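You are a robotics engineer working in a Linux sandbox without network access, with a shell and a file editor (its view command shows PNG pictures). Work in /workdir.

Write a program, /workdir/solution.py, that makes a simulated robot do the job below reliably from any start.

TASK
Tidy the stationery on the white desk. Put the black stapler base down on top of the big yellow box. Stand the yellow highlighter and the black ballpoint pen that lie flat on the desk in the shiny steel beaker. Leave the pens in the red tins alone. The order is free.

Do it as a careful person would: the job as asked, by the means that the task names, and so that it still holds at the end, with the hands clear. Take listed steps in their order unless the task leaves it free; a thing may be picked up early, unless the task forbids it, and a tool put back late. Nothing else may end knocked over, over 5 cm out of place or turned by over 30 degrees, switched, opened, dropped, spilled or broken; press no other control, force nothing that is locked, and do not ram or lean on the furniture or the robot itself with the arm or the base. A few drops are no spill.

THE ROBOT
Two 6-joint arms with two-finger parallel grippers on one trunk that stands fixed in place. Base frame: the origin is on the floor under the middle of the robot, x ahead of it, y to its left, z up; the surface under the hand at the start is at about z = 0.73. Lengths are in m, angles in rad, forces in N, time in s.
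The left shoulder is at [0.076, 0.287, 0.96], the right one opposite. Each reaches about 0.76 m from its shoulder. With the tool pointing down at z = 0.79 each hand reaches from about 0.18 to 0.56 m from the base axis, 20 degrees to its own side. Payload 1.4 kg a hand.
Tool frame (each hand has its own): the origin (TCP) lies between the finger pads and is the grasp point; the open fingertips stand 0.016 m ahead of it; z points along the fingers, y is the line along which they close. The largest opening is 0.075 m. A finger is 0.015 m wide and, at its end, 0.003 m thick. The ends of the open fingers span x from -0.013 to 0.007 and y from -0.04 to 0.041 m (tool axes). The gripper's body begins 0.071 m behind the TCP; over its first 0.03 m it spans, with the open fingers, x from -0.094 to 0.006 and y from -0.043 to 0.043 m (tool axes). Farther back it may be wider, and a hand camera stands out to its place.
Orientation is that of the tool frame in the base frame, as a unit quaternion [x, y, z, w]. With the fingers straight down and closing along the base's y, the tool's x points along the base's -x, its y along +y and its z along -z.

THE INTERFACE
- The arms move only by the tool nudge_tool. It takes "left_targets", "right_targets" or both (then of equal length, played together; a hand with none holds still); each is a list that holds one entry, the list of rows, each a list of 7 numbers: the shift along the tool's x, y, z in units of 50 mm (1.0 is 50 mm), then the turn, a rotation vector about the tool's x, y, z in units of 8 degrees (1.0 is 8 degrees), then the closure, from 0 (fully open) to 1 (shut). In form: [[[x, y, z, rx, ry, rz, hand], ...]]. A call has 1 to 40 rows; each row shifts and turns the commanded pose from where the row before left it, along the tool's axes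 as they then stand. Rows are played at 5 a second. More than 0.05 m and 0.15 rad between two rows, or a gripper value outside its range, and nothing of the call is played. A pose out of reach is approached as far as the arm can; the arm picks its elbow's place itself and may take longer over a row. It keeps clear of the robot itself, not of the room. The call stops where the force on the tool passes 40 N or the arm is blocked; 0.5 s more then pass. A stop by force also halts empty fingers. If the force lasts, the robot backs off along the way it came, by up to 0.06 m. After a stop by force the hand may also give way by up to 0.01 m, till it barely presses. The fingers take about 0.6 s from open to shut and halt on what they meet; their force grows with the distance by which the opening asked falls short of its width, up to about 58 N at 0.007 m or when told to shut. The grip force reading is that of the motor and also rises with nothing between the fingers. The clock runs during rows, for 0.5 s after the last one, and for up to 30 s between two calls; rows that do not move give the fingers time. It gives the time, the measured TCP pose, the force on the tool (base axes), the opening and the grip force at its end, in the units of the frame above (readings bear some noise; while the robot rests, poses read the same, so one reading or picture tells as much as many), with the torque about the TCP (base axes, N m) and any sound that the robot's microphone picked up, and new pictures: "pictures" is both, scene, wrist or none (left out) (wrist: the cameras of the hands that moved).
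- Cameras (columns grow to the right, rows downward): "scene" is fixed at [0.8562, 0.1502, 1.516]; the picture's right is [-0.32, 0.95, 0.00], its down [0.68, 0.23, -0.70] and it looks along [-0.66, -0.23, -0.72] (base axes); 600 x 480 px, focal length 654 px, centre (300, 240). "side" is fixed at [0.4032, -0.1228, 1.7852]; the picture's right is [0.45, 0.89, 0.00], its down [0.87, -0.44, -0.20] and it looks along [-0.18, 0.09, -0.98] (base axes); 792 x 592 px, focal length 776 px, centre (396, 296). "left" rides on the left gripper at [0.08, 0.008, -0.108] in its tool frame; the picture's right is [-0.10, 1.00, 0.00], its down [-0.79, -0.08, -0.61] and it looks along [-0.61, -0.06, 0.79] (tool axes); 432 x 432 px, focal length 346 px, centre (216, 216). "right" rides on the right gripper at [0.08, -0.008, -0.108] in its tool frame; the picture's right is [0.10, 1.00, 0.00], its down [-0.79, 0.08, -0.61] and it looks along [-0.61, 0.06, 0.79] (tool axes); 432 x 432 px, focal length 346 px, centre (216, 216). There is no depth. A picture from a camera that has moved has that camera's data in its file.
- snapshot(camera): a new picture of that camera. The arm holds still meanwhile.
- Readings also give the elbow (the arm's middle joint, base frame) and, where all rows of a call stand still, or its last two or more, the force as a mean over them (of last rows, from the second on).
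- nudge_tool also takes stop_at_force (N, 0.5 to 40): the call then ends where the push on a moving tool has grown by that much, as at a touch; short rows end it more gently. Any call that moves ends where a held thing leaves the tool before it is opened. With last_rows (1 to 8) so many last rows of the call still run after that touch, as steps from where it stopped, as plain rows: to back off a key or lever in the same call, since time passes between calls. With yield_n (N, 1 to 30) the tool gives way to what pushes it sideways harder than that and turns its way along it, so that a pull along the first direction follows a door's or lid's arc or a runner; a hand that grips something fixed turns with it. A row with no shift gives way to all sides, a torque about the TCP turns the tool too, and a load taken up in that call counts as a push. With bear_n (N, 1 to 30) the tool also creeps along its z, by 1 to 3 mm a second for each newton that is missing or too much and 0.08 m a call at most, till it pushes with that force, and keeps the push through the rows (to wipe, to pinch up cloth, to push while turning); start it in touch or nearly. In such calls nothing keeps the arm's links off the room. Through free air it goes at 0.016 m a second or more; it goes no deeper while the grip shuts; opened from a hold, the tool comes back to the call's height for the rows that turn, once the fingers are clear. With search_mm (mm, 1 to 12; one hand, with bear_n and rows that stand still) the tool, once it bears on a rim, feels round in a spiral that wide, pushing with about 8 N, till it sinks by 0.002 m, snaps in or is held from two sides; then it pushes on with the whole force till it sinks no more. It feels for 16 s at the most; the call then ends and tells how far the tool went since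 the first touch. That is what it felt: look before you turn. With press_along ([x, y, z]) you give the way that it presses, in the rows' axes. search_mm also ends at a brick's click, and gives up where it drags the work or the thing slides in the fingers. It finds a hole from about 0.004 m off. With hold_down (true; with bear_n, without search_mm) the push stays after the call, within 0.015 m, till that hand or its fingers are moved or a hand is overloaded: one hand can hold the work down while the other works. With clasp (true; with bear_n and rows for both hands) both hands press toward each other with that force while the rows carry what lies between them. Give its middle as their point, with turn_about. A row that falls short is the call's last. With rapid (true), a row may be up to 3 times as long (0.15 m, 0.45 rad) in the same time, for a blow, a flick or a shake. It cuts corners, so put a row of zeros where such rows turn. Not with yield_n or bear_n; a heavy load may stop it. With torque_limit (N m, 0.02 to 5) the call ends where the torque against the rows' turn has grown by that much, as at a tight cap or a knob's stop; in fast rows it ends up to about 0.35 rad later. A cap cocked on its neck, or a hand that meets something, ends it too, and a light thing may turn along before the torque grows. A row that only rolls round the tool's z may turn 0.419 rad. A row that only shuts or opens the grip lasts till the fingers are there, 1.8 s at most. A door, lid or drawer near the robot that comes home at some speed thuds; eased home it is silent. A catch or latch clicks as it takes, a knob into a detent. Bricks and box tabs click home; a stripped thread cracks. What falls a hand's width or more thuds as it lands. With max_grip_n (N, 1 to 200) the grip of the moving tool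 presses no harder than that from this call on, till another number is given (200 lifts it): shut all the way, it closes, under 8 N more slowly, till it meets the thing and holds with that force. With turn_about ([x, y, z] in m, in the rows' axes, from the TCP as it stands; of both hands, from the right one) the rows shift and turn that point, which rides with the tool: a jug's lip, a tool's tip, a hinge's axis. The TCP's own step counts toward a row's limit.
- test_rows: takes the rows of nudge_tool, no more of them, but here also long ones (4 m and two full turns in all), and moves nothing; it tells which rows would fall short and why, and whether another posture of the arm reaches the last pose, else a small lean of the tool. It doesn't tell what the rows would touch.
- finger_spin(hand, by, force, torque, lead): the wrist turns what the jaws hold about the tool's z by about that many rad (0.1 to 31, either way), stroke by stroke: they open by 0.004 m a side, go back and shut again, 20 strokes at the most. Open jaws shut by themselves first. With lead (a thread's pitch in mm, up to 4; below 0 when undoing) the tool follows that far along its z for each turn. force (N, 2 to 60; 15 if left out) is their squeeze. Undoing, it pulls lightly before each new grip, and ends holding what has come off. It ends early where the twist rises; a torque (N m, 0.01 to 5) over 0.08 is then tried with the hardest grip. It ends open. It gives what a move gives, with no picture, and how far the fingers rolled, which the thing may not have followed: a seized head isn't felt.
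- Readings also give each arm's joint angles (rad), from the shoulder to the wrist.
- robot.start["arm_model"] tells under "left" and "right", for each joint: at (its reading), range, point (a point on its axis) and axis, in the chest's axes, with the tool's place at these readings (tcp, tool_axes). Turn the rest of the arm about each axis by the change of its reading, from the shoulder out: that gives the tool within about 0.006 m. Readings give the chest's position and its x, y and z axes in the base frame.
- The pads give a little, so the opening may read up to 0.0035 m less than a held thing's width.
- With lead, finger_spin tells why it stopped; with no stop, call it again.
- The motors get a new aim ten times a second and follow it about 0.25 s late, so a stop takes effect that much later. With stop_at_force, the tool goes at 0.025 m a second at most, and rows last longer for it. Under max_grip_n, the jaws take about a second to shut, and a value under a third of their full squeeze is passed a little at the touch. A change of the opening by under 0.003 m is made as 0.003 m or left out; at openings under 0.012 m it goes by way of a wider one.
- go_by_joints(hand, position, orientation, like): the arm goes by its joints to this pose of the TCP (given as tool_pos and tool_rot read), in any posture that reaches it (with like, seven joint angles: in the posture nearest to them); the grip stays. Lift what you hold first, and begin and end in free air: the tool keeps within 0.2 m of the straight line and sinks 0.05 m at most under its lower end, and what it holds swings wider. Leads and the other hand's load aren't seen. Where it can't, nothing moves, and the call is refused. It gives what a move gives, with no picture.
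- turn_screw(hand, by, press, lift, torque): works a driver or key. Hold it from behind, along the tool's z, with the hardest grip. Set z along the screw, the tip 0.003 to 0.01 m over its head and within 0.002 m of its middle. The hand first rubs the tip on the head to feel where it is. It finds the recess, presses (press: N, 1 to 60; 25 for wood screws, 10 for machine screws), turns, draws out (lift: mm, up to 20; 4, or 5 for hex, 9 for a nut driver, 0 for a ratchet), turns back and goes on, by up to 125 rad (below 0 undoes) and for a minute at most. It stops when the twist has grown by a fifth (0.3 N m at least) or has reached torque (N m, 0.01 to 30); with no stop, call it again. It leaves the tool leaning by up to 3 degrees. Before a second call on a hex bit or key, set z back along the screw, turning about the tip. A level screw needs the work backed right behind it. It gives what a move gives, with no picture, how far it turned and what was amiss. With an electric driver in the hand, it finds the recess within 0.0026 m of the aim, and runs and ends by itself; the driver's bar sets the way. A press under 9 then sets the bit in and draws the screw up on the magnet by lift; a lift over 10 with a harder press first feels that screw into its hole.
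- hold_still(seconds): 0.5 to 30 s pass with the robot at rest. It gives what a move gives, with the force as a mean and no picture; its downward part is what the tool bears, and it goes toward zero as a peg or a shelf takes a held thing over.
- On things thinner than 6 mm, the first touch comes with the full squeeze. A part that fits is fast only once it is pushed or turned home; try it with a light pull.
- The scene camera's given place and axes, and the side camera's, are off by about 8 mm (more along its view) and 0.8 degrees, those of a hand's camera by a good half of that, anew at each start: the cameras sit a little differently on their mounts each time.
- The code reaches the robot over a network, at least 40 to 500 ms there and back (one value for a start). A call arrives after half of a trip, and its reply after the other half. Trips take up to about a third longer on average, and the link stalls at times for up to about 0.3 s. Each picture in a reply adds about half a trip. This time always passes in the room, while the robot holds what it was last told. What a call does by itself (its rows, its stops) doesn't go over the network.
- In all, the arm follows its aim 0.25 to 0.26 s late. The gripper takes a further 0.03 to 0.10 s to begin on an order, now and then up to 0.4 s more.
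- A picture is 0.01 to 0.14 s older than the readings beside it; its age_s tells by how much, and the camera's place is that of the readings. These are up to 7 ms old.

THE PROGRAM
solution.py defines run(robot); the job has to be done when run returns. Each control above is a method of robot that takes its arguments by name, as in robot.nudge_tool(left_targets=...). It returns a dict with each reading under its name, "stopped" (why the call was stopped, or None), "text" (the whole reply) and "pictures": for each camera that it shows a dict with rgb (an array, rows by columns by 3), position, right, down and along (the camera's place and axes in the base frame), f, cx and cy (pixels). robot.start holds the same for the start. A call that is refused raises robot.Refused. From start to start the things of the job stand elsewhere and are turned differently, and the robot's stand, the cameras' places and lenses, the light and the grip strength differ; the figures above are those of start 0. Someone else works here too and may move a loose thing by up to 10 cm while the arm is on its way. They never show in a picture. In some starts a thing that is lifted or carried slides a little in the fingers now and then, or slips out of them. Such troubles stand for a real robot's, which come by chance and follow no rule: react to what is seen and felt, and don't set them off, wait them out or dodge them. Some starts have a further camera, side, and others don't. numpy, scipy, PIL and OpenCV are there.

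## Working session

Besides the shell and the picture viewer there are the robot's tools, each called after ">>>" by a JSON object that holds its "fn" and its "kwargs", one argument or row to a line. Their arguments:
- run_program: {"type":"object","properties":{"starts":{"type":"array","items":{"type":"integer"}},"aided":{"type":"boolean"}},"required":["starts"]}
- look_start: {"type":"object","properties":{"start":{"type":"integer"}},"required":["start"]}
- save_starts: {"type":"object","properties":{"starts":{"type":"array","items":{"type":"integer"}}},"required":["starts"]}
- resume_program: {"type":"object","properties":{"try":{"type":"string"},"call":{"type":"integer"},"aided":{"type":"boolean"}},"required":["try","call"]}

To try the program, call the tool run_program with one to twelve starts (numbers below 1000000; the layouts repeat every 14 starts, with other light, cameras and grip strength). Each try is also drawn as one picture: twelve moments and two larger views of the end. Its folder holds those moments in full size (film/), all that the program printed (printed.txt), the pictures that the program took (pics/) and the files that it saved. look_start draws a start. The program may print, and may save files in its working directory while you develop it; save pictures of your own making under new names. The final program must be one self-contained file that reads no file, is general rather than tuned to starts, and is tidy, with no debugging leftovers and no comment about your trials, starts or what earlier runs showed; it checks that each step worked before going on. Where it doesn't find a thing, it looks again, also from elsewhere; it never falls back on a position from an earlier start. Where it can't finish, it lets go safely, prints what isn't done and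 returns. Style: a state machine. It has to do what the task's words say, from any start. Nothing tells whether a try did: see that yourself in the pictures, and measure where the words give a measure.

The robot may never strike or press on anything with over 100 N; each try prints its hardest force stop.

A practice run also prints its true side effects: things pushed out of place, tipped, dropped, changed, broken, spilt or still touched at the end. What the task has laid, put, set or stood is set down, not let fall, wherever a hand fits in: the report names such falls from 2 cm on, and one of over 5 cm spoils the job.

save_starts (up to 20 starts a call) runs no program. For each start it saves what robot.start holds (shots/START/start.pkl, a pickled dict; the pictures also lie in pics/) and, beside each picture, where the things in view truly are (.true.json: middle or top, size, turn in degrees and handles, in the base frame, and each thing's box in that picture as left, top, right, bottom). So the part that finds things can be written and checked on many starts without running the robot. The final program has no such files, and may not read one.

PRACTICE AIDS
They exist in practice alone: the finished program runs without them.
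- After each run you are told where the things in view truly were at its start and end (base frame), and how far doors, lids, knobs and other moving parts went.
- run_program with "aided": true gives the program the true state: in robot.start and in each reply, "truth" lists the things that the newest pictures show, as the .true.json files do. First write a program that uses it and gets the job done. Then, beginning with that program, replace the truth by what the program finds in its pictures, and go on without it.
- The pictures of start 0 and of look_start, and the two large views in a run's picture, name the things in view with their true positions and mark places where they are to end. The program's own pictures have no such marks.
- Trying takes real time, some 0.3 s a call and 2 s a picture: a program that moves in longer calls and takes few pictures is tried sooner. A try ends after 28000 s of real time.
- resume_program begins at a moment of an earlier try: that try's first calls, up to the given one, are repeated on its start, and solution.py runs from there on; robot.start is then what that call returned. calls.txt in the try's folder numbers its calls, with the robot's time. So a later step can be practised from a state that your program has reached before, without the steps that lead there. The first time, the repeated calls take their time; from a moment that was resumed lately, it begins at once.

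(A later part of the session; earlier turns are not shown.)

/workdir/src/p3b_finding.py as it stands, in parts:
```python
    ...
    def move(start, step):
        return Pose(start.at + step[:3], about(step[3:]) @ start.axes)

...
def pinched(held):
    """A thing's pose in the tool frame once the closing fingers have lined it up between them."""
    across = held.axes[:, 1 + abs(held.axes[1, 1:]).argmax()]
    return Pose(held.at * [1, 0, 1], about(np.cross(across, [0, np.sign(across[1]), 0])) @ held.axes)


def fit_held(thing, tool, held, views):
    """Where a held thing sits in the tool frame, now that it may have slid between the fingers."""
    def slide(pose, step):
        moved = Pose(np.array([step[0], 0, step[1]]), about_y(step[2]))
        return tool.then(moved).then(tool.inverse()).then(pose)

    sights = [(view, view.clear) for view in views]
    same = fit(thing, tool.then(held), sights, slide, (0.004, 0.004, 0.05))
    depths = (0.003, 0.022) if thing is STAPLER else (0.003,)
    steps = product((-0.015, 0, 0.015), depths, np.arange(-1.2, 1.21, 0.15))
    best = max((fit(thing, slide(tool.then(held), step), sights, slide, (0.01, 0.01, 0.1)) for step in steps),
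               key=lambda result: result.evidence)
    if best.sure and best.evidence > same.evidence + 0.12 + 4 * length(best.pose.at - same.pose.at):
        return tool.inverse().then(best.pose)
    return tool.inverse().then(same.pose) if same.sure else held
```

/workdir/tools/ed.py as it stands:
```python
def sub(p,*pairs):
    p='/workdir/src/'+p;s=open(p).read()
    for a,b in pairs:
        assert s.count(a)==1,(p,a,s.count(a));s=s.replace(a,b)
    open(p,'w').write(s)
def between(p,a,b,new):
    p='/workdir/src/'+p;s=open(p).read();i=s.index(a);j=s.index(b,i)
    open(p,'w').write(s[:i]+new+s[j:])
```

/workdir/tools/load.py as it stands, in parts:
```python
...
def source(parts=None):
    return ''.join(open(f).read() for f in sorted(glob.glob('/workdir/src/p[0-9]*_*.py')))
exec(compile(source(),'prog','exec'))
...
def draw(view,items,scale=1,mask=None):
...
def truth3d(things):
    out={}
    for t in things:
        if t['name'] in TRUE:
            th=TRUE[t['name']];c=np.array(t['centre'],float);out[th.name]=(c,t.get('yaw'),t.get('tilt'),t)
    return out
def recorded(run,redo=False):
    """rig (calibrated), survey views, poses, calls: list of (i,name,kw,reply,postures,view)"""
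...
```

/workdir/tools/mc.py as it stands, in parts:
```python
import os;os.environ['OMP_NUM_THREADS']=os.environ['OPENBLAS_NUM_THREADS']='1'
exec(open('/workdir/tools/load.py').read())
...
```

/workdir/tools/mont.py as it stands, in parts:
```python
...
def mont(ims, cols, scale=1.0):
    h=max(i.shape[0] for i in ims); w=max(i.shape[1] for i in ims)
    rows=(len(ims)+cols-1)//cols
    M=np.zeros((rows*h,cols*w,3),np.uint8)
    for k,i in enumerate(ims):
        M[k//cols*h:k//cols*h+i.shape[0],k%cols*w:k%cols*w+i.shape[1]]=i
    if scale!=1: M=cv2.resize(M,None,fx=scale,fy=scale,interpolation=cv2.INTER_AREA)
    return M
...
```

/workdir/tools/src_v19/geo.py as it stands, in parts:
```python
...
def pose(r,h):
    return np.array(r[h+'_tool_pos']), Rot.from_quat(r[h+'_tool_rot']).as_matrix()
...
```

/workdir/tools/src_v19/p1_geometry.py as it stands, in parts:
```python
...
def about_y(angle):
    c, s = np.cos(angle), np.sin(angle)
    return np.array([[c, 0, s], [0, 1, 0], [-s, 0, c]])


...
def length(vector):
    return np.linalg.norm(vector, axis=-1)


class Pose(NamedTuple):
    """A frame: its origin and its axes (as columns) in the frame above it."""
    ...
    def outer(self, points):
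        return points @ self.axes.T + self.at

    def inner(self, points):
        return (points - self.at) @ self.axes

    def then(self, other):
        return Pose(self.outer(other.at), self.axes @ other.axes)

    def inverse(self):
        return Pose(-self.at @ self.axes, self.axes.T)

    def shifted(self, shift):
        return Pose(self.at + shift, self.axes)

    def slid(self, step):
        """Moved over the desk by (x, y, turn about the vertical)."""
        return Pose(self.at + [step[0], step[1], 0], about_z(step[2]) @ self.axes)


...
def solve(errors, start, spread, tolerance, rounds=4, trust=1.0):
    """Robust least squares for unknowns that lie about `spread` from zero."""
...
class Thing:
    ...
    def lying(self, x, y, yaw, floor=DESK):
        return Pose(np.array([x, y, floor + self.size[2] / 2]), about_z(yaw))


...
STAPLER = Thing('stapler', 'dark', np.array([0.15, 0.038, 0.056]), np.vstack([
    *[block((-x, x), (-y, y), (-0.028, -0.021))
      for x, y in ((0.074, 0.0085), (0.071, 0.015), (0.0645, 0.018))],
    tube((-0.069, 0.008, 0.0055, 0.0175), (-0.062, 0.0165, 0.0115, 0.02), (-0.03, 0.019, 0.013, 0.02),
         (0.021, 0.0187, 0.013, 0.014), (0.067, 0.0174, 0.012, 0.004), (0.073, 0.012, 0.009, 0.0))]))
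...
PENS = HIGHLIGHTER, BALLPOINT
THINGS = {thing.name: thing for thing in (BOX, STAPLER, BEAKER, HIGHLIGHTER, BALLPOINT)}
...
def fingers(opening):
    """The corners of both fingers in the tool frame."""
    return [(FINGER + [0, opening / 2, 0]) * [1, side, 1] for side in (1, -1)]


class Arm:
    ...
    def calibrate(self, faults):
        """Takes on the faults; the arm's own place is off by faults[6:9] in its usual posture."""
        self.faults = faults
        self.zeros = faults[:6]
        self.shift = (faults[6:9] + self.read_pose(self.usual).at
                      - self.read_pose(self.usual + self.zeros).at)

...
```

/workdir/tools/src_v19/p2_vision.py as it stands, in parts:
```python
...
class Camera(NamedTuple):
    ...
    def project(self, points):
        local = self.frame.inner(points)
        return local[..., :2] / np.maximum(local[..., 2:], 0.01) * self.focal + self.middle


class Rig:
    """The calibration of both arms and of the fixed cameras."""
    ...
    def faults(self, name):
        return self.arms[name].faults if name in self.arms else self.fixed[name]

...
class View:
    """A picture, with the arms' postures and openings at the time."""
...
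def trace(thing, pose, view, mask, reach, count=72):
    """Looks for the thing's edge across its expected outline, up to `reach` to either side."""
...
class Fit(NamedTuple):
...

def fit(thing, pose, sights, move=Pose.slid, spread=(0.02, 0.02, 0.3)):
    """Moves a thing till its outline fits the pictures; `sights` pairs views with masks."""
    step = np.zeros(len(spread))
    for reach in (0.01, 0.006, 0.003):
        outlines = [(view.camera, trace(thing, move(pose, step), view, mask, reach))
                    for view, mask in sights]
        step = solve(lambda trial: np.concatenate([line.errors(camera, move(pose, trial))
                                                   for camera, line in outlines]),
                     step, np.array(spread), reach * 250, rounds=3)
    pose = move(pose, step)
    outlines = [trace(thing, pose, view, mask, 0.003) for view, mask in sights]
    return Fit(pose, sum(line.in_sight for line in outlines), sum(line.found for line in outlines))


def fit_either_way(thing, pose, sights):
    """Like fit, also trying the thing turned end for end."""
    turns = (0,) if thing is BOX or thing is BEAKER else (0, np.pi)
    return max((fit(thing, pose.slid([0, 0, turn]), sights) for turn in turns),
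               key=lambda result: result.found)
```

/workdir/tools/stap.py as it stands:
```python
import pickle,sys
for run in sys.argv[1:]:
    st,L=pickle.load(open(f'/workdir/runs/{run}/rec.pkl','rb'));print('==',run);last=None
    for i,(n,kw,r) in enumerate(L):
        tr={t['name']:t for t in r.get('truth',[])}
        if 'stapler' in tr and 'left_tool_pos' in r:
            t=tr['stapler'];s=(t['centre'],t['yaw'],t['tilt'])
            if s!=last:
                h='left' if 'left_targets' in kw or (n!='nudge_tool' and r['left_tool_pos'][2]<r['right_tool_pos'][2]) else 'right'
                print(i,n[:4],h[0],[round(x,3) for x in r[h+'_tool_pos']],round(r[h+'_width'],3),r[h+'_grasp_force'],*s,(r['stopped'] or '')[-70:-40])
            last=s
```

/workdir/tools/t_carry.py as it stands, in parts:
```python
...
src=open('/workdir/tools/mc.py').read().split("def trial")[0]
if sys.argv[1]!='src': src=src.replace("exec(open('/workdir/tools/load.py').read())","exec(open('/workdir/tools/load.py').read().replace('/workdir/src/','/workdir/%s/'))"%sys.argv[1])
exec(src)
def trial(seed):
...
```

>>> {"fn": "run_program", "kwargs": {
  "starts": [100,27,1,14],
  "aided": true
}}

```text
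start 100: the program ran to its end; ended at 280 s after 188 calls; force stops 0; side effects: none; picture: runs/023_start100/film.png
truly, at the start (base frame, m): stapler middle [0.522, 0.042, 0.746], turned -86.0 degrees; photo paper box middle [0.46, 0.27, 0.755], turned -32.0 degrees; highlighter middle [0.382, -0.228, 0.739], turned -58.0 degrees; steel beaker middle [0.508, -0.117, 0.785], turned 61.0 degrees; ballpoint pen middle [0.582, 0.141, 0.735], turned -95.0 degrees; computer mouse middle [0.64, -0.29, 0.749], turned -10.0 degrees; document folder middle [0.5, -0.548, 0.747], turned -88.0 degrees; document folder middle [0.5, -0.548, 0.74], turned -89.0 degrees; document folder middle [0.5, -0.548, 0.733], turned -91.0 degrees; keyboard right key middle [0.642, -0.126, 0.743], slid to -0.0 (shut 0.0, open 0.003); sticky note pad middle [0.6, -0.55, 0.755], turned -65.0 degrees; keyboard down key middle [0.663, -0.125, 0.743], slid to -0.0 (shut 0.0, open 0.003); keyboard left key middle [0.641, -0.088, 0.743], slid to -0.0 (shut 0.0, open 0.003); keyboard up key middle [0.662, -0.087, 0.743], slid to -0.0 (shut 0.0, open 0.003); enter key middle [0.695, -0.124, 0.743], slid to -0.0 (shut 0.0, open 0.003); stapler arm middle [0.522, 0.041, 0.771], turned to -0.0 degrees (shut 0.0, open 9.0)
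truly, at the end (base frame, m): stapler middle [0.443, 0.285, 0.796], turned -23.0 degrees; photo paper box middle [0.447, 0.284, 0.755], turned -23.0 degrees; highlighter middle [0.497, -0.116, 0.791], turned -44.0 degrees; steel beaker middle [0.508, -0.117, 0.785], turned 60.0 degrees; ballpoint pen middle [0.515, -0.122, 0.804], turned -131.0 degrees; stapler arm middle [0.444, 0.285, 0.821], turned to -0.0 degrees (shut 0.0, open 9.0); document folder middle [0.5, -0.548, 0.747], turned -88.0 degrees; document folder middle [0.5, -0.548, 0.74], turned -89.0 degrees; document folder middle [0.5, -0.548, 0.733], turned -91.0 degrees
truly, parts that move: keyboard right key slides from 0 (shut) to 3 (open) mm: -0 at the start, -0 to -0 on the way, -0 at the end; keyboard down key slides from 0 (shut) to 3 (open) mm: -0 at the start, -0 to -0 on the way, -0 at the end; keyboard left key slides from 0 (shut) to 3 (open) mm: -0 at the start, -0 to -0 on the way, -0 at the end; keyboard up key slides from 0 (shut) to 3 (open) mm: -0 at the start, -0 to -0 on the way, -0 at the end; enter key slides from 0 (shut) to 3 (open) mm: -0 at the start, -0 to -0 on the way, -0 at the end; stapler arm turns from 0 (shut) to 9 (open) degrees: -0 at the start, -0 to -0 on the way, -0 at the end; keyboard ctrl key slides from 0 (shut) to 3 (open) mm: -0 at the start, -0 to -0 on the way, -0 at the end; keyboard fn key slides from 0 (shut) to 3 (open) mm: -0 at the start, -0 to -0 on the way, -0 at the end

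start 27: the program ran to its end; ended at 239 s after 155 calls; force stops 0; side effects: none; picture: runs/023_start27/film.png
truly, at the start (base frame, m): stapler middle [0.354, 0.05, 0.746], turned -16.0 degrees; photo paper box middle [0.433, 0.305, 0.755], turned -15.0 degrees; highlighter middle [0.39, -0.184, 0.739], turned -116.0 degrees; steel beaker middle [0.451, -0.066, 0.785], turned -78.0 degrees; ballpoint pen middle [0.62, 0.187, 0.735], turned 175.0 degrees; stapler arm middle [0.355, 0.05, 0.771], turned to -0.0 degrees (shut 0.0, open 9.0); keyboard ctrl key middle [0.584, 0.128, 0.743], slid to -0.0 (shut 0.0, open 0.003); keyboard fn key middle [0.585, 0.099, 0.743], slid to -0.0 (shut 0.0, open 0.003); keyboard shift key middle [0.605, 0.119, 0.743], slid to -0.0 (shut 0.0, open 0.003); keyboard alt key middle [0.586, 0.07, 0.743], slid to -0.0 (shut 0.0, open 0.003); keyboard y key middle [0.606, 0.085, 0.743], slid to -0.0 (shut 0.0, open 0.003); keyboard caps key middle [0.626, 0.125, 0.743], slid to -0.0 (shut 0.0, open 0.003); keyboard x key middle [0.607, 0.066, 0.743], slid to -0.0 (shut 0.0, open 0.003); keyboard left key middle [0.591, -0.088, 0.743], slid to -0.0 (shut 0.0, open 0.003); keyboard a key middle [0.627, 0.096, 0.743], slid to -0.0 (shut 0.0, open 0.003); keyboard right key middle [0.592, -0.126, 0.743], slid to -0.0 (shut 0.0, open 0.003)
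truly, at the end (base frame, m): stapler middle [0.431, 0.304, 0.796], turned -15.0 degrees; photo paper box middle [0.433, 0.305, 0.755], turned -15.0 degrees; highlighter middle [0.46, -0.062, 0.791], turned -180.0 degrees; steel beaker middle [0.451, -0.066, 0.785], turned -78.0 degrees; ballpoint pen middle [0.439, -0.06, 0.804], turned -165.0 degrees; stapler arm middle [0.433, 0.304, 0.821], turned to -0.0 degrees (shut 0.0, open 9.0); document folder middle [0.45, -0.548, 0.747], turned -88.0 degrees; document folder middle [0.45, -0.548, 0.74], turned -90.0 degrees; document folder middle [0.45, -0.548, 0.733], turned -91.0 degrees; thick envelope middle [0.4, 0.765, 0.744], turned -93.0 degrees; sticky note pad middle [0.55, -0.55, 0.755], turned -65.0 degrees; notebook middle [0.39, 0.788, 0.736], turned -90.0 degrees
truly, parts that move: stapler arm turns from 0 (shut) to 9 (open) degrees: -0 at the start, -0 to 0.1 on the way, -0 at the end; keyboard ctrl key slides from 0 (shut) to 3 (open) mm: -0 at the start, -0 to -0 on the way, -0 at the end; keyboard fn key slides from 0 (shut) to 3 (open) mm: -0 at the start, -0 to -0 on the way, -0 at the end; keyboard shift key slides from 0 (shut) to 3 (open) mm: -0 at the start, -0 to -0 on the way, -0 at the end; keyboard alt key slides from 0 (shut) to 3 (open) mm: -0 at the start, -0 to -0 on the way, -0 at the end; keyboard y key slides from 0 (shut) to 3 (open) mm: -0 at the start, -0 to -0 on the way, -0 at the end; keyboard caps key slides from 0 (shut) to 3 (open) mm: -0 at the start, -0 to -0 on the way, -0 at the end; keyboard x key slides from 0 (shut) to 3 (open) mm: -0 at the start, -0 to -0 on the way, -0 at the end

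start 1: the program ran to its end; ended at 202 s after 143 calls; force stops 0; side effects: none; picture: runs/023_start1/film.png
truly, at the start (base frame, m): stapler middle [0.329, 0.046, 0.746], turned -53.0 degrees; photo paper box middle [0.378, 0.226, 0.755], turned -121.0 degrees; highlighter middle [0.396, -0.266, 0.739], turned -36.0 degrees; steel beaker middle [0.488, -0.092, 0.785], turned -35.0 degrees; ballpoint pen middle [0.575, 0.305, 0.735], turned 3.0 degrees; stapler arm middle [0.33, 0.045, 0.771], turned to -0.0 degrees (shut 0.0, open 9.0); keyboard ctrl key middle [0.583, 0.128, 0.743], slid to -0.0 (shut 0.0, open 0.003); keyboard fn key middle [0.584, 0.099, 0.743], slid to -0.0 (shut 0.0, open 0.003); keyboard alt key middle [0.586, 0.07, 0.743], slid to -0.0 (shut 0.0, open 0.003); keyboard shift key middle [0.605, 0.119, 0.743], slid to -0.0 (shut 0.0, open 0.003); keyboard y key middle [0.606, 0.086, 0.743], slid to -0.0 (shut 0.0, open 0.003); keyboard x key middle [0.607, 0.066, 0.743], slid to -0.0 (shut 0.0, open 0.003); keyboard c key middle [0.607, 0.047, 0.743], slid to -0.0 (shut 0.0, open 0.003); keyboard space key middle [0.588, -0.006, 0.743], slid to -0.0 (shut 0.0, open 0.003); keyboard caps key middle [0.626, 0.125, 0.743], slid to -0.0 (shut 0.0, open 0.003); keyboard v key middle [0.608, 0.028, 0.743], slid to -0.0 (shut 0.0, open 0.003)
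truly, at the end (base frame, m): stapler middle [0.378, 0.228, 0.796], turned 59.0 degrees; photo paper box middle [0.378, 0.226, 0.755], turned -121.0 degrees; highlighter middle [0.48, -0.101, 0.792], turned -118.0 degrees; steel beaker middle [0.488, -0.089, 0.785], turned -36.0 degrees; ballpoint pen middle [0.501, -0.096, 0.8], turned 113.0 degrees; document folder middle [0.45, -0.548, 0.747], turned -88.0 degrees; document folder middle [0.45, -0.548, 0.74], turned -89.0 degrees; stapler arm middle [0.379, 0.229, 0.821], turned to -0.0 degrees (shut 0.0, open 9.0); document folder middle [0.45, -0.548, 0.733], turned -91.0 degrees; thick envelope middle [0.4, 0.765, 0.744], turned -93.0 degrees; sticky note pad middle [0.55, -0.55, 0.755], turned -65.0 degrees; notebook middle [0.39, 0.788, 0.736], turned -90.0 degrees
truly, parts that move: stapler arm turns from 0 (shut) to 9 (open) degrees: -0 at the start, -0 to 0.2 on the way, -0 at the end; keyboard ctrl key slides from 0 (shut) to 3 (open) mm: -0 at the start, -0 to -0 on the way, -0 at the end; keyboard fn key slides from 0 (shut) to 3 (open) mm: -0 at the start, -0 to -0 on the way, -0 at the end; keyboard alt key slides from 0 (shut) to 3 (open) mm: -0 at the start, -0 to -0 on the way, -0 at the end; keyboard shift key slides from 0 (shut) to 3 (open) mm: -0 at the start, -0 to -0 on the way, -0 at the end; keyboard y key slides from 0 (shut) to 3 (open) mm: -0 at the start, -0 to -0 on the way, -0 at the end; keyboard x key slides from 0 (shut) to 3 (open) mm: -0 at the start, -0 to -0 on the way, -0 at the end; keyboard c key slides from 0 (shut) to 3 (open) mm: -0 at the start, -0 to -0 on the way, -0 at the end

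start 14: the program ran to its end; ended at 204 s after 144 calls; force stops 0; side effects: none; picture: runs/023_start14/film.png
truly, at the start (base frame, m): stapler middle [0.267, 0.055, 0.746], turned 68.0 degrees; photo paper box middle [0.361, 0.226, 0.755], turned -1.0 degrees; highlighter middle [0.36, -0.322, 0.739], turned -72.0 degrees; steel beaker middle [0.433, -0.055, 0.785], turned -66.0 degrees; ballpoint pen middle [0.434, 0.087, 0.735], turned 71.0 degrees; stapler arm middle [0.268, 0.056, 0.771], turned to -0.0 degrees (shut 0.0, open 9.0); keyboard ctrl key middle [0.533, 0.128, 0.743], slid to -0.0 (shut 0.0, open 0.003); keyboard fn key middle [0.534, 0.099, 0.743], slid to -0.0 (shut 0.0, open 0.003); keyboard alt key middle [0.536, 0.07, 0.743], slid to -0.0 (shut 0.0, open 0.003); keyboard shift key middle [0.555, 0.119, 0.743], slid to -0.0 (shut 0.0, open 0.003); keyboard y key middle [0.556, 0.086, 0.743], slid to -0.0 (shut 0.0, open 0.003); keyboard x key middle [0.557, 0.066, 0.743], slid to -0.0 (shut 0.0, open 0.003); keyboard caps key middle [0.576, 0.125, 0.743], slid to -0.0 (shut 0.0, open 0.003); keyboard c key middle [0.557, 0.047, 0.743], slid to -0.0 (shut 0.0, open 0.003); keyboard left key middle [0.541, -0.088, 0.743], slid to -0.0 (shut 0.0, open 0.003); keyboard right key middle [0.542, -0.126, 0.743], slid to -0.0 (shut 0.0, open 0.003)
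truly, at the end (base frame, m): stapler middle [0.363, 0.225, 0.796], turned 179.0 degrees; photo paper box middle [0.361, 0.226, 0.755], turned -1.0 degrees; highlighter middle [0.448, -0.068, 0.792], turned -122.0 degrees; steel beaker middle [0.437, -0.06, 0.785], turned -66.0 degrees; ballpoint pen middle [0.456, -0.056, 0.802], turned -28.0 degrees; document folder middle [0.4, -0.548, 0.747], turned -88.0 degrees; document folder middle [0.4, -0.548, 0.74], turned -89.0 degrees; document folder middle [0.4, -0.548, 0.733], turned -91.0 degrees; stapler arm middle [0.362, 0.225, 0.821], turned to -0.0 degrees (shut 0.0, open 9.0); sticky note pad middle [0.5, -0.55, 0.755], turned -65.0 degrees; headset middle [0.599, 0.548, 0.759], turned -82.0 degrees
truly, parts that move: stapler arm turns from 0 (shut) to 9 (open) degrees: -0 at the start, -0 to -0 on the way, -0 at the end; keyboard ctrl key slides from 0 (shut) to 3 (open) mm: -0 at the start, -0 to -0 on the way, -0 at the end; keyboard fn key slides from 0 (shut) to 3 (open) mm: -0 at the start, -0 to -0 on the way, -0 at the end; keyboard alt key slides from 0 (shut) to 3 (open) mm: -0 at the start, -0 to -0 on the way, -0 at the end; keyboard shift key slides from 0 (shut) to 3 (open) mm: -0 at the start, -0 to -0 on the way, -0 at the end; keyboard y key slides from 0 (shut) to 3 (open) mm: -0 at the start, -0 to -0 on the way, -0 at the end; keyboard x key slides from 0 (shut) to 3 (open) mm: -0 at the start, -0 to -0 on the way, -0 at the end; keyboard caps key slides from 0 (shut) to 3 (open) mm: -0 at the start, -0 to -0 on the way, -0 at the end
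```

```bash
cd /workdir && sed -n '/choose stapler/,$p' runs/023_start100/dev.txt | grep -v "locate \(high\|ball\|beaker\)" | head -70; python tools/stap.py 023_start100 | tail -40
```

```text
  choose stapler left 0.9 open 0.075 None
approach 155
descend 156
  locate stapler [0.523 0.041 0.758] up 1.00 1.22 0.91
  sink [ 1. -1.  5.] 5
  locate stapler [0.524 0.041 0.758] up 1.00 1.15 0.91
  sink [ 0. -2. -0.] -0
  sink [-0. -1. -0.] -0
  locate stapler [0.524 0.04  0.758] up 1.00 0.85 0.71
take 168
carry 171
  fit_held [ 0.002  0.    -0.   ] -> [ 0.002  0.    -0.   ] turn 0.00
  locate yellow box [0.449 0.285 0.755] up 1.00 0.97 0.94
lower 175
  sink [-1. -1.  8.] -3
  sink [ 1. -0.  6.] 4
  locate yellow box [0.448 0.285 0.755] up 1.00 1.00 0.93
release 180
inspect 186
  locate yellow box [0.447 0.285 0.755] up 1.00 2.96 0.85
  locate stapler [0.443 0.286 0.808] up 1.00 2.93 0.86
  find_standing highlighter [ 0.499 -0.117  0.792]
  find_standing ballpoint pen [ 0.515 -0.131  0.803]
choose 188
  choose stapler left 0.9 open 0.075 None
finish 188
== 023_start100
0 nudg l [0.207, 0.486, 0.989] 0.075 0.0 [0.522, 0.042, 0.746] -86.0 0 
168 nudg l [0.521, 0.038, 0.761] 0.034 56.4 [0.521, 0.042, 0.746] -86.0 1 
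170 nudg l [0.513, 0.043, 0.778] 0.034 57.1 [0.512, 0.047, 0.762] -86.0 2 
171 nudg l [0.443, 0.281, 0.868] 0.034 56.7 [0.439, 0.281, 0.851] -24.0 1 
175 nudg l [0.448, 0.284, 0.835] 0.034 57.2 [0.445, 0.284, 0.819] -24.0 4 
176 nudg l [0.449, 0.285, 0.813] 0.034 57.5 [0.445, 0.285, 0.797] -23.0 2 
180 nudg l [0.446, 0.284, 0.812] 0.075 0.1 [0.443, 0.285, 0.796] -23.0 0 
```

```bash
cd /workdir && sed -n '/choose ballpoint/,/choose stapler/p' runs/023_start100/dev.txt | head -70; python - <<'EOF'
import pickle,numpy as np
st,log=pickle.load(open('/workdir/runs/023_start100/rec.pkl','rb'))
prev=None
for k,(n,kw,r) in enumerate(log):
    if k<70 or k>150: continue
    T={x['name']:x for x in r.get('truth',[])}
    if n!='snapshot':
        b=T.get('photo paper box');p=T.get('ballpoint pen')
        print(k+1,n[:5],r['left_tool_pos'],r['left_width'],r['left_ft_force'],b and (b['centre'][:2],b['yaw']),p and (p['centre'],p['yaw']))
EOF
```

```text
  choose ballpoint pen left 6.3 open 0.034 None
approach 73
descend 74
  locate ballpoint pen [0.583 0.139 0.735] up 1.00 1.79 0.98
  sink [ 2. -0.  5.] 5
  locate ballpoint pen [0.583 0.139 0.735] up 1.00 1.79 0.97
  sink [-2.  2. -5.] -5
  sink [2. 1. 2.] 2
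  locate ballpoint pen [0.583 0.138 0.735] up 1.00 1.21 0.96
take 86
carry 89
  fit_held [0.042 0.    0.011] -> [ 0.081 -0.    -0.01 ] turn 0.10
  locate beaker [ 0.507 -0.118  0.785] up 1.00 1.21 0.86
carry 93
  fit_held [ 0.081 -0.    -0.01 ] -> [ 0.081 -0.    -0.01 ] turn 0.00
  locate beaker [ 0.507 -0.118  0.785] up 1.00 1.35 0.86
lower 97
  sink [2. 1. 1.] 1
  sink [2. 0. 2.] 2
  sink [ 1. -1.  0.] 0
  sink [-2. -1.  6.] 6
  sink [ 4. -7. 31.] 31
Trouble: the ballpoint pen has met something.
recover 102
lay_down 105
  fit_held [ 0.081 -0.    -0.01 ] -> [ 0.081 -0.    -0.01 ] turn 0.00
  sink [ 2. -1.  7.] 6
  sink [ 2. -1. 12.] 12
inspect 115
  locate yellow box [0.448 0.284 0.755] up 1.00 2.00 0.97
  locate stapler [0.522 0.041 0.758] up 1.00 2.00 0.96
  locate beaker [ 0.507 -0.118  0.785] up 1.00 1.67 0.91
  find_standing highlighter [ 0.499 -0.117  0.792]
  locate ballpoint pen [0.588 0.178 0.735] up 1.00 2.00 0.98
choose 117
  choose ballpoint pen left 4.9 open 0.034 None
approach 117
descend 118
  locate ballpoint pen [0.589 0.177 0.735] up 1.00 1.85 0.97
  sink [ 2. -0.  5.] 5
  locate ballpoint pen [0.589 0.177 0.735] up 1.00 1.85 0.97
  sink [0. 0. 1.] 1
  sink [-3.  0. -0.] -0
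  locate ballpoint pen [0.589 0.176 0.735] up 1.00 1.24 0.94
take 130
carry 133
  fit_held [ 0.043 -0.     0.01 ] -> [ 0.043 -0.     0.009] turn 0.01
  locate beaker [ 0.506 -0.118  0.785] up 1.00 0.97 0.92
lower 138
  sink [-0. -1.  3.] 3
  sink [ 1.  0. -0.] -0
  sink [ 0. -1. -1.] -1
  sink [ 1. -0. -1.] -1
  sink [-0. -0.  2.] 2
  sink [-3.  2. -8.] -8
  locate beaker [ 0.506 -0.119  0.785] up 1.00 1.39 0.62
release 147
inspect 153
  locate yellow box [0.448 0.284 0.755] up 1.00 2.00 0.97
  locate stapler [0.522 0.041 0.758] up 1.00 2.00 0.96
  locate beaker [ 0.507 -0.119  0.785] up 1.00 2.67 0.73
  find_standing highlighter [ 0.499 -0.118  0.792]
  locate ballpoint pen None
  find_standing ballpoint pen [ 0.511 -0.137  0.801]
choose 155
  choose stapler left 0.9 open 0.075 None
71 nudge [0.2117, 0.4899, 0.9872] 0.075 [-0.6, -0.3, -0.2] ([0.46, 0.27], -32.0) ([0.582, 0.141, 0.735], -95.0)
74 nudge [0.582, 0.1782, 0.8344] 0.075 [-8.1, 1.7, -1.0] ([0.46, 0.27], -32.0) ([0.582, 0.141, 0.735], -95.0)
78 nudge [0.586, 0.1804, 0.8046] 0.0345 [0.9, 0.1, 1.7] ([0.46, 0.27], -32.0) ([0.582, 0.141, 0.735], -95.0)
82 nudge [0.5824, 0.1819, 0.7624] 0.0345 [-7.4, 0.9, 0.6] ([0.46, 0.27], -32.0) ([0.582, 0.141, 0.735], -95.0)
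83 nudge [0.5858, 0.1809, 0.7488] 0.0345 [-3.1, -0.3, 1.9] ([0.46, 0.27], -32.0) ([0.582, 0.141, 0.735], -95.0)
87 nudge [0.5857, 0.1807, 0.7488] 0.0075 [-3.3, 0.8, 0.4] ([0.46, 0.27], -32.0) ([0.583, 0.141, 0.736], -96.0)
88 hold_ [0.5856, 0.1807, 0.7487] 0.0075 [-2.4, 0.5, 2.4] ([0.46, 0.27], -32.0) ([0.583, 0.141, 0.736], -96.0)
89 nudge [0.5794, 0.1819, 0.7711] 0.0075 [1.4, -0.4, -1.4] ([0.46, 0.27], -32.0) ([0.576, 0.142, 0.757], -96.0)
90 nudge [0.4848, -0.1221, 0.9971] 0.0075 [0.5, -1.2, 2.1] ([0.46, 0.27], -32.0) ([0.503, -0.117, 0.953], -26.0)
94 nudge [0.4898, -0.1167, 1.0283] 0.0075 [-3.7, 5.6, 0.4] ([0.46, 0.27], -32.0) ([0.509, -0.111, 0.987], 17.0)
98 nudge [0.4962, -0.1151, 1.025] 0.0075 [-2.5, 4.0, 0.9] ([0.46, 0.27], -32.0) ([0.515, -0.109, 0.984], 19.0)
99 nudge [0.4959, -0.1161, 1.0163] 0.0075 [-0.2, 1.5, 2.0] ([0.46, 0.27], -32.0) ([0.516, -0.11, 0.975], 20.0)
100 nudge [0.4958, -0.1168, 0.9822] 0.0075 [-0.2, 1.9, 1.3] ([0.46, 0.27], -32.0) ([0.516, -0.11, 0.941], 21.0)
101 nudge [0.4955, -0.1137, 0.9588] 0.0075 [-0.3, 0.1, 2.6] ([0.46, 0.27], -32.0) ([0.516, -0.107, 0.918], 17.0)
102 nudge [0.5046, -0.1155, 0.9552] 0.0075 [-1.9, 4.4, 5.6] ([0.46, 0.27], -32.0) ([0.528, -0.112, 0.918], -14.0)
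103 nudge [0.5046, -0.1155, 0.9551] 0.0075 [-2.9, 4.4, 6.3] ([0.46, 0.27], -32.0) ([0.528, -0.112, 0.918], -14.0)
104 hold_ [0.5046, -0.1154, 0.955] 0.0075 [-2.4, 4.0, 6.4] ([0.46, 0.27], -32.0) ([0.528, -0.112, 0.917], -14.0)
105 nudge [0.5039, -0.1134, 1.0012] 0.0075 [-0.1, -0.8, -3.3] ([0.46, 0.27], -32.0) ([0.525, -0.104, 0.959], 35.0)
106 nudge [0.6257, 0.1725, 0.7983] 0.0075 [7.2, -1.5, -0.2] ([0.46, 0.27], -32.0) ([0.614, 0.139, 0.772], -113.0)
107 nudge [0.5883, 0.2184, 0.7658] 0.0075 [5.4, -0.6, -2.4] ([0.46, 0.27], -32.0) ([0.585, 0.179, 0.747], -96.0)
111 nudge [0.5912, 0.2188, 0.76] 0.0075 [-3.1, 0.0, 0.8] ([0.46, 0.27], -32.0) ([0.589, 0.179, 0.742], -95.0)
112 nudge [0.5908, 0.2188, 0.7469] 0.0075 [-5.1, 0.0, 4.7] ([0.46, 0.27], -32.0) ([0.588, 0.179, 0.735], -95.0)
113 nudge [0.5903, 0.218, 0.7481] 0.0265 [1.3, -0.2, -0.4] ([0.46, 0.27], -32.0) ([0.588, 0.179, 0.735], -95.0)
114 hold_ [0.5903, 0.218, 0.7481] 0.0265 [-0.2, -0.4, 0.1] ([0.46, 0.27], -32.0) ([0.588, 0.179, 0.735], -95.0)
115 nudge [0.2038, 0.4907, 0.9882] 0.0745 [2.8, 3.2, 2.1] ([0.447, 0.284], -23.0) ([0.588, 0.179, 0.735], -95.0)
118 nudge [0.5886, 0.2173, 0.8314] 0.0745 [-5.1, 0.9, 1.2] ([0.447, 0.284], -23.0) ([0.588, 0.179, 0.735], -95.0)
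122 nudge [0.5913, 0.2183, 0.8048] 0.0345 [0.3, -0.2, 1.3] ([0.447, 0.284], -23.0) ([0.588, 0.179, 0.735], -95.0)
126 nudge [0.5897, 0.219, 0.7679] 0.0345 [-0.6, -0.2, 1.7] ([0.447, 0.284], -23.0) ([0.588, 0.179, 0.735], -95.0)
127 nudge [0.5873, 0.2192, 0.7465] 0.0345 [-12.3, 0.4, 2.8] ([0.447, 0.284], -23.0) ([0.588, 0.179, 0.735], -95.0)
131 nudge [0.5877, 0.2193, 0.7468] 0.0077 [-3.3, 0.3, 2.4] ([0.447, 0.284], -23.0) ([0.585, 0.179, 0.736], -96.0)
132 hold_ [0.5876, 0.2193, 0.7467] 0.0077 [-3.4, 0.6, 2.4] ([0.447, 0.284], -23.0) ([0.585, 0.179, 0.736], -96.0)
133 nudge [0.5809, 0.2203, 0.7677] 0.0077 [0.9, -0.5, -3.7] ([0.447, 0.284], -23.0) ([0.577, 0.179, 0.755], -96.0)
134 nudge [0.5087, -0.1251, 0.9913] 0.0075 [-2.5, 3.2, 2.4] ([0.447, 0.284], -23.0) ([0.52, -0.128, 0.946], 82.0)
135 nudge [0.5085, -0.1252, 0.9913] 0.0075 [-0.2, 0.3, 1.5] ([0.447, 0.284], -23.0) ([0.52, -0.128, 0.946], 82.0)
139 nudge [0.509, -0.1263, 0.9892] 0.0075 [0.7, -0.6, 2.6] ([0.447, 0.284], -23.0) ([0.521, -0.129, 0.945], 9.0)
140 nudge [0.5094, -0.126, 0.9756] 0.0075 [-0.9, 0.7, 1.7] ([0.447, 0.284], -23.0) ([0.521, -0.129, 0.931], 29.0)
141 nudge [0.5093, -0.1276, 0.943] 0.0075 [0.9, -0.4, 1.6] ([0.447, 0.284], -23.0) ([0.522, -0.13, 0.898], 32.0)
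142 nudge [0.509, -0.1258, 0.9191] 0.0075 [0.2, -0.7, 2.6] ([0.447, 0.284], -23.0) ([0.52, -0.129, 0.874], 27.0)
143 nudge [0.5071, -0.1248, 0.8947] 0.0075 [0.9, -0.3, 1.9] ([0.447, 0.284], -23.0) ([0.519, -0.128, 0.85], 13.0)
144 nudge [0.5037, -0.1224, 0.8607] 0.0075 [-2.6, 2.7, 2.8] ([0.447, 0.284], -23.0) ([0.515, -0.124, 0.816], 83.0)
148 nudge [0.5038, -0.1222, 0.8605] 0.0205 [0.1, 0.5, -0.1] ([0.447, 0.284], -23.0) ([0.514, -0.123, 0.804], 44.0)
149 hold_ [0.5038, -0.1222, 0.8606] 0.0205 [-0.6, 0.6, -0.6] ([0.447, 0.284], -23.0) ([0.515, -0.122, 0.804], 46.0)
150 nudge [0.5045, -0.1212, 0.9677] 0.0205 [0.0, -0.4, -2.6] ([0.447, 0.284], -23.0) ([0.515, -0.122, 0.804], -131.0)
151 nudge [0.4714, -0.0056, 0.9409] 0.075 [-3.9, 2.0, -3.1] ([0.447, 0.284], -23.0) ([0.515, -0.122, 0.804], -131.0)
```

```bash
cd /workdir && cat > /tmp/f.py <<'EOF'
exec(open('/workdir/tools/load.py').read())
sys.path.insert(0,'/workdir/tools'); from mont import mont
run=sys.argv[1]; g=int(sys.argv[2]); n=int(sys.argv[3]); thing=THINGS[sys.argv[4]]
st,rig,P,C,view,k=recorded(run)
h=C[n-1].cam
tool0=rig.arms[h].pose(C[g-1].post[h][0]); T=truth3d(C[g-1].r['truth'])[thing.name]
src=thing.lying(*T[0][:2],np.radians(T[1]))
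if src.axes[:,0]@P[thing.name].axes[:,0]<0: src=src.slid([0,0,np.pi])
held=pinched(tool0.inverse().then(src)); views=[view(c) for c in C[n-1:n+2] if c.cam]
tool=rig.arms[h].pose(C[n-1].post[h][0])
new=fit_held(thing,tool,held,views); print(held.at,new.at, tool.then(held).at, truth3d(C[n-2].r['truth']).get(thing.name,[0])[0])
ims=[]
for v in views:
    for x in(held,new):
        l=trace(thing,tool.then(x),v,v.clear,0.003); print(v.name,round(l.in_sight,2),round(l.found,2),end=' | ')
    print()
    im=draw(v,[(tool.then(held).outer(thing.points),(0,255,0)),(tool.then(new).outer(thing.points),(0,0,255))],3)
    c=(v.camera.project(tool.then(held).at)*3).astype(int); s=450 if v.name==h else 200
    im=cv2.getRectSubPix(im,(2*s,2*s),tuple(map(float,c))); ims.append(cv2.resize(im,(600,600)))
cv2.imwrite('/workdir/view/pm.png',mont(ims,3))
EOF
python /tmp/f.py 023_start100 88 91 'ballpoint pen'
```

```text
[0.04  0.    0.011] [ 0.082  0.    -0.007] [ 0.501 -0.12   0.954] [ 0.503 -0.117  0.953]
left 0.32 0.32 | left 0 0 | 
scene 0.56 0.12 | scene 0.71 0.71 | 
side 0.28 0.12 | side 0.38 0.17 | 
```

View /workdir/view/pm.png

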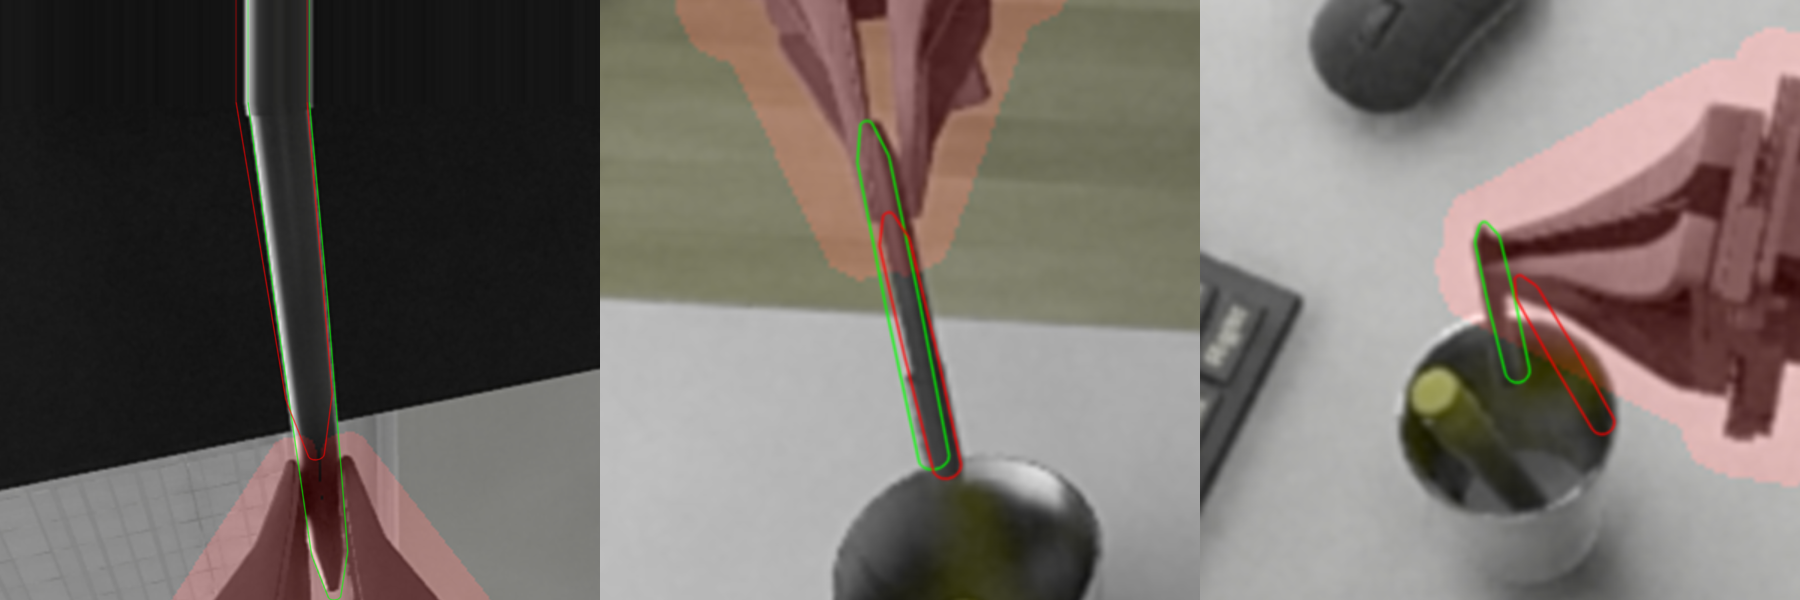

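```bash
cd /workdir && cat > tools/mk_held.py <<'EOF'
exec(open('/workdir/tools/load.py').read())
from multiprocessing import Pool
def one(run):
    st,rig,P,C,view,k=recorded(run)
    if 'truth' not in st: return []
    known=truth3d(st['truth']); grip=None; out=[]
    for c in C:
        known.update(truth3d(c.r.get('truth',[])))
        if c.name=='hold_still':
            grip=None
            for h in rig.arms:
                if 0.003<c.r[h+'_width']<0.045 and c.r[h+'_grasp_force']>15:
                    tool=rig.arms[h].pose(c.post[h][0])
                    nm=min((t.name for t in (STAPLER,*PENS) if t.name in known),key=lambda m:length(known[m][0]-tool.at))
                    if known[nm][0][2]>0.76: continue
                    src=THINGS[nm].lying(*known[nm][0][:2],np.radians(known[nm][1]))
                    if src.axes[:,0]@P[nm].axes[:,0]<0: src=src.slid([0,0,np.pi])
                    grip=h,nm,tuple(pinched(tool.inverse().then(src)))
        if grip and c.cam==grip[0]:
            h,nm,held=grip; grip=None
            cs=[d for d in C[c.i:c.i+3] if d.cam]; cs=cs[:2] if run.startswith('016') else cs
            out.append((run,{k:v for k,v in st.items() if k not in('truth',)}|{'pictures':dict.fromkeys(st['pictures'])},{n:rig.faults(n) for n in [*rig.arms,*rig.fixed]},h,nm,held,[(d.cam,d.r['pictures'][d.cam],d.post) for d in cs]))
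    return out
runs=[f.split('/')[-2] for p in sys.argv[1:] for f in sorted(glob.glob(f'/workdir/runs/{p}*/rec.pkl'))]
with Pool(2) as p: R=[x for o in p.map(one,runs) for x in o]
pickle.dump(R,open('/workdir/tools/held.pkl','wb')); print(len(R))
EOF
python tools/mk_held.py 009_ 010_ 016_ 020_ 023_
cat > tools/t_held2.py <<'EOF'
import os,sys;os.environ['OMP_NUM_THREADS']=os.environ['OPENBLAS_NUM_THREADS']='1'
exec(open('/workdir/tools/load.py').read().replace('/workdir/src/','/workdir/%s/'%sys.argv[1]))
cv2.setNumThreads(1)
from multiprocessing import Pool
D=pickle.load(open('/workdir/tools/held.pkl','rb'))
def one(i):
    run,st,F,h,nm,held,pics=D[i];rig=Rig(st);thing=THINGS[nm];held=Pose(*held)
    for n,x in F.items(): rig.calibrate(n,x)
    views=[View(rig,*p) for p in pics];tool=rig.arms[h].pose(pics[0][2][h][0])
    down=-tool.axes[2]*[1,0,1];down/=length(down);out=[];rng=np.random.default_rng(i)
    for kind,d,a in(('none',0,0),('none2',0,0),('slide',0.025 if thing is STAPLER else 0.012,0),('pivot',0.004,rng.choice([-.3,.3]))):
        if kind=='none2' and len(views)<3: continue
        belief=Pose(down*d,about_y(a)).inverse().then(held)
        vs=views[:2] if kind=='none2' or (kind!='none' and i%2) else views
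        new=fit_held(thing,tool,belief,vs)
        e=lambda x:length(x.outer(thing.ends)-held.outer(thing.ends)).max()*1000
        out.append((nm[:4],kind[:4],run,e(belief),e(new)))
    return out
R=sum(Pool(2).map(one,range(len(D)),2),[])
for k in sorted({r[:2] for r in R}):
    A=np.array([r[3:] for r in R if r[:2]==k]);print(k,len(A),'before',np.median(A[:,0]).round(),'after',np.percentile(A[:,1],[25,50,75,90,100]).round(),[(r[2][1:],round(r[4])) for r in R if r[:2]==k and r[4]>r[3]+11])
EOF
rm -rf tools/src_v20; cp -r src tools/src_v20; time python tools/t_held2.py tools/src_v20
```

```text
93
('ball', 'none') 59 before 0.0 after [ 0.  3.  4.  6. 50.] [('23_start100', 50)]
('ball', 'pivo') 33 before 35.0 after [ 4.  7. 35. 37. 38.] []
('ball', 'slid') 33 before 12.0 after [ 5.  8. 12. 12. 70.] [('23_start27', 70)]
('high', 'none') 53 before 0.0 after [ 0.  4.  5.  9. 22.] [('10_start17', 22), ('10_start17', 22)]
('high', 'pivo') 30 before 27.0 after [ 5. 12. 25. 28. 31.] []
('high', 'slid') 30 before 12.0 after [ 5.  7. 12. 13. 18.] []
('stap', 'none') 53 before 0.0 after [ 0.  3.  6.  7. 10.] []
('stap', 'pivo') 30 before 27.0 after [ 6. 14. 23. 27. 33.] []
('stap', 'slid') 30 before 25.0 after [ 5. 11. 17. 25. 44.] [('09_start11', 44)]
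real	1m12.826s
user	2m22.330s
sys	0m0.719s
```

```bash
cd /workdir && cat > /tmp/e6.py <<'EOF'
exec(open('tools/ed.py').read())
between('p2_vision.py','def fit(thing, pose','def fit_either_way','''def rate(thing, pose, sights):
    """How well the pictures show a thing at this pose; `sights` pairs views with masks."""
    outlines = [trace(thing, pose, view, mask, 0.003) for view, mask in sights]
    return Fit(pose, sum(line.in_sight for line in outlines), sum(line.found for line in outlines))


def fit(thing, pose, sights, move=Pose.slid, spread=(0.02, 0.02, 0.3), drift=lambda view, step: 0):
    """Moves a thing till its outline fits the pictures; in each it may seem shifted by `drift`."""
    def errors(trial):
        moved = move(pose, trial)
        return np.concatenate([line.errors(view.camera, moved.shifted(drift(view, trial)))
                               for view, line in outlines])

    step = np.zeros(len(spread))
    for reach in (0.01, 0.006, 0.003):
        outlines = [(view, trace(thing, move(pose, step).shifted(drift(view, step)), view, mask, reach))
                    for view, mask in sights]
        step = solve(errors, step, np.array(spread), reach * 250, rounds=3)
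    pose = move(pose, step)
    parts = [rate(thing, pose.shifted(drift(view, step)), [(view, mask)]) for view, mask in sights]
    return Fit(pose, sum(part.in_sight for part in parts), sum(part.found for part in parts))


''')
s=open('src/p3b_finding.py').read()
i=s.index('def fit_held')
open('src/p3b_finding.py','w').write(s[:i]+'''def fit_held(thing, tool, held, views):
    """Where a held thing sits in the tool frame, now that it may have slid between the fingers.

    The first view is the hand's own. In the others the whole hand may be a little off.
    """
    def slide(pose, step):
        moved = Pose(np.array([step[0], 0, step[1]]), about_y(step[2]))
        return tool.then(moved).then(tool.inverse()).then(pose)

    def settle(step, shift, turn):
        return fit(thing, slide(tool.then(held), step), sights, slide, (shift, shift, turn, *[DRIFT] * 3),
                   lambda view, trial: trial[3:] * (view is not views[0]))

    def credible(other):
        gain = rate(thing, other.pose, sights[:1]).evidence - rate(thing, same.pose, sights[:1]).evidence
        gripped = np.all(abs(other.pose.inner(tool.at)) < thing.size / 2 + [0.005, 0.01, 0.02])
        return other.sure and gripped and gain > VETO

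    sights = [(view, view.clear) for view in views]
    same = settle((0, 0, 0), 0.004, 0.05)
    depths = (0.003, 0.022) if thing is STAPLER else (0.003,)
    others = [settle(step, 0.01, 0.1) for step in product((-0.015, 0, 0.015), depths, np.arange(-8, 9) * 0.15)]
    best = max(filter(credible, others), key=lambda other: other.evidence, default=same)
    if best.evidence > same.evidence + GAIN + PER * length(best.pose.at - same.pose.at):
        return tool.inverse().then(best.pose)
    return tool.inverse().then(same.pose) if same.sure else held
DRIFT,VETO,GAIN,PER=0.003,-0.03,0.12,4
''')
EOF
python /tmp/e6.py; sed -i "s/^cv2.setNumThreads(1)/cv2.setNumThreads(1)\nif len(sys.argv)>2: exec(sys.argv[2])/" tools/t_held2.py; time python tools/t_held2.py src;  python tools/t_held2.py src "GAIN,PER=0.06,3"
```

```text
('ball', 'none') 59 before 0.0 after [ 1.  4.  6.  8. 10.] []
('ball', 'pivo') 33 before 35.0 after [ 6. 10. 35. 37. 38.] []
('ball', 'slid') 33 before 12.0 after [ 7. 10. 12. 13. 18.] []
('high', 'none') 53 before 0.0 after [ 2.  5.  6. 10. 24.] [('23_start100', 15), ('23_start100', 15), ('23_start14', 24), ('23_start14', 24), ('23_start27', 12)]
('high', 'pivo') 30 before 27.0 after [ 9. 12. 25. 28. 31.] []
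('high', 'slid') 30 before 12.0 after [ 7. 10. 12. 13. 27.] [('23_start14', 27)]
('stap', 'none') 53 before 0.0 after [ 3.  4.  6.  7. 13.] [('10_start21', 13), ('10_start21', 13)]
('stap', 'pivo') 30 before 27.0 after [ 7. 15. 23. 27. 33.] []
('stap', 'slid') 30 before 25.0 after [ 6.  8. 23. 26. 41.] [('09_start11', 41)]
('ball', 'none') 59 before 0.0 after [ 1.  4.  6.  8. 14.] [('23_start100', 14)]
('ball', 'pivo') 33 before 35.0 after [ 6.  9. 35. 37. 38.] []
('ball', 'slid') 33 before 12.0 after [ 6. 10. 12. 13. 18.] []
('high', 'none') 53 before 0.0 after [ 2.  5.  6. 10. 24.] [('23_start100', 15), ('23_start100', 15), ('23_start14', 24), ('23_start14', 24), ('23_start27', 12)]
('high', 'pivo') 30 before 27.0 after [ 9. 12. 25. 28. 31.] []
('high', 'slid') 30 before 12.0 after [ 7. 10. 12. 13. 27.] [('23_start14', 27)]
('stap', 'none') 53 before 0.0 after [ 3.  4.  6.  9. 14.] [('10_start18', 11), ('10_start21', 13), ('10_start21', 13), ('10_start26', 14)]
('stap', 'pivo') 30 before 27.0 after [ 5.  8. 15. 21. 27.] []
('stap', 'slid') 30 before 25.0 after [ 6.  7. 16. 25. 41.] [('09_start11', 41)]
real	1m29.515s
user	2m55.390s
sys	0m0.601s
```

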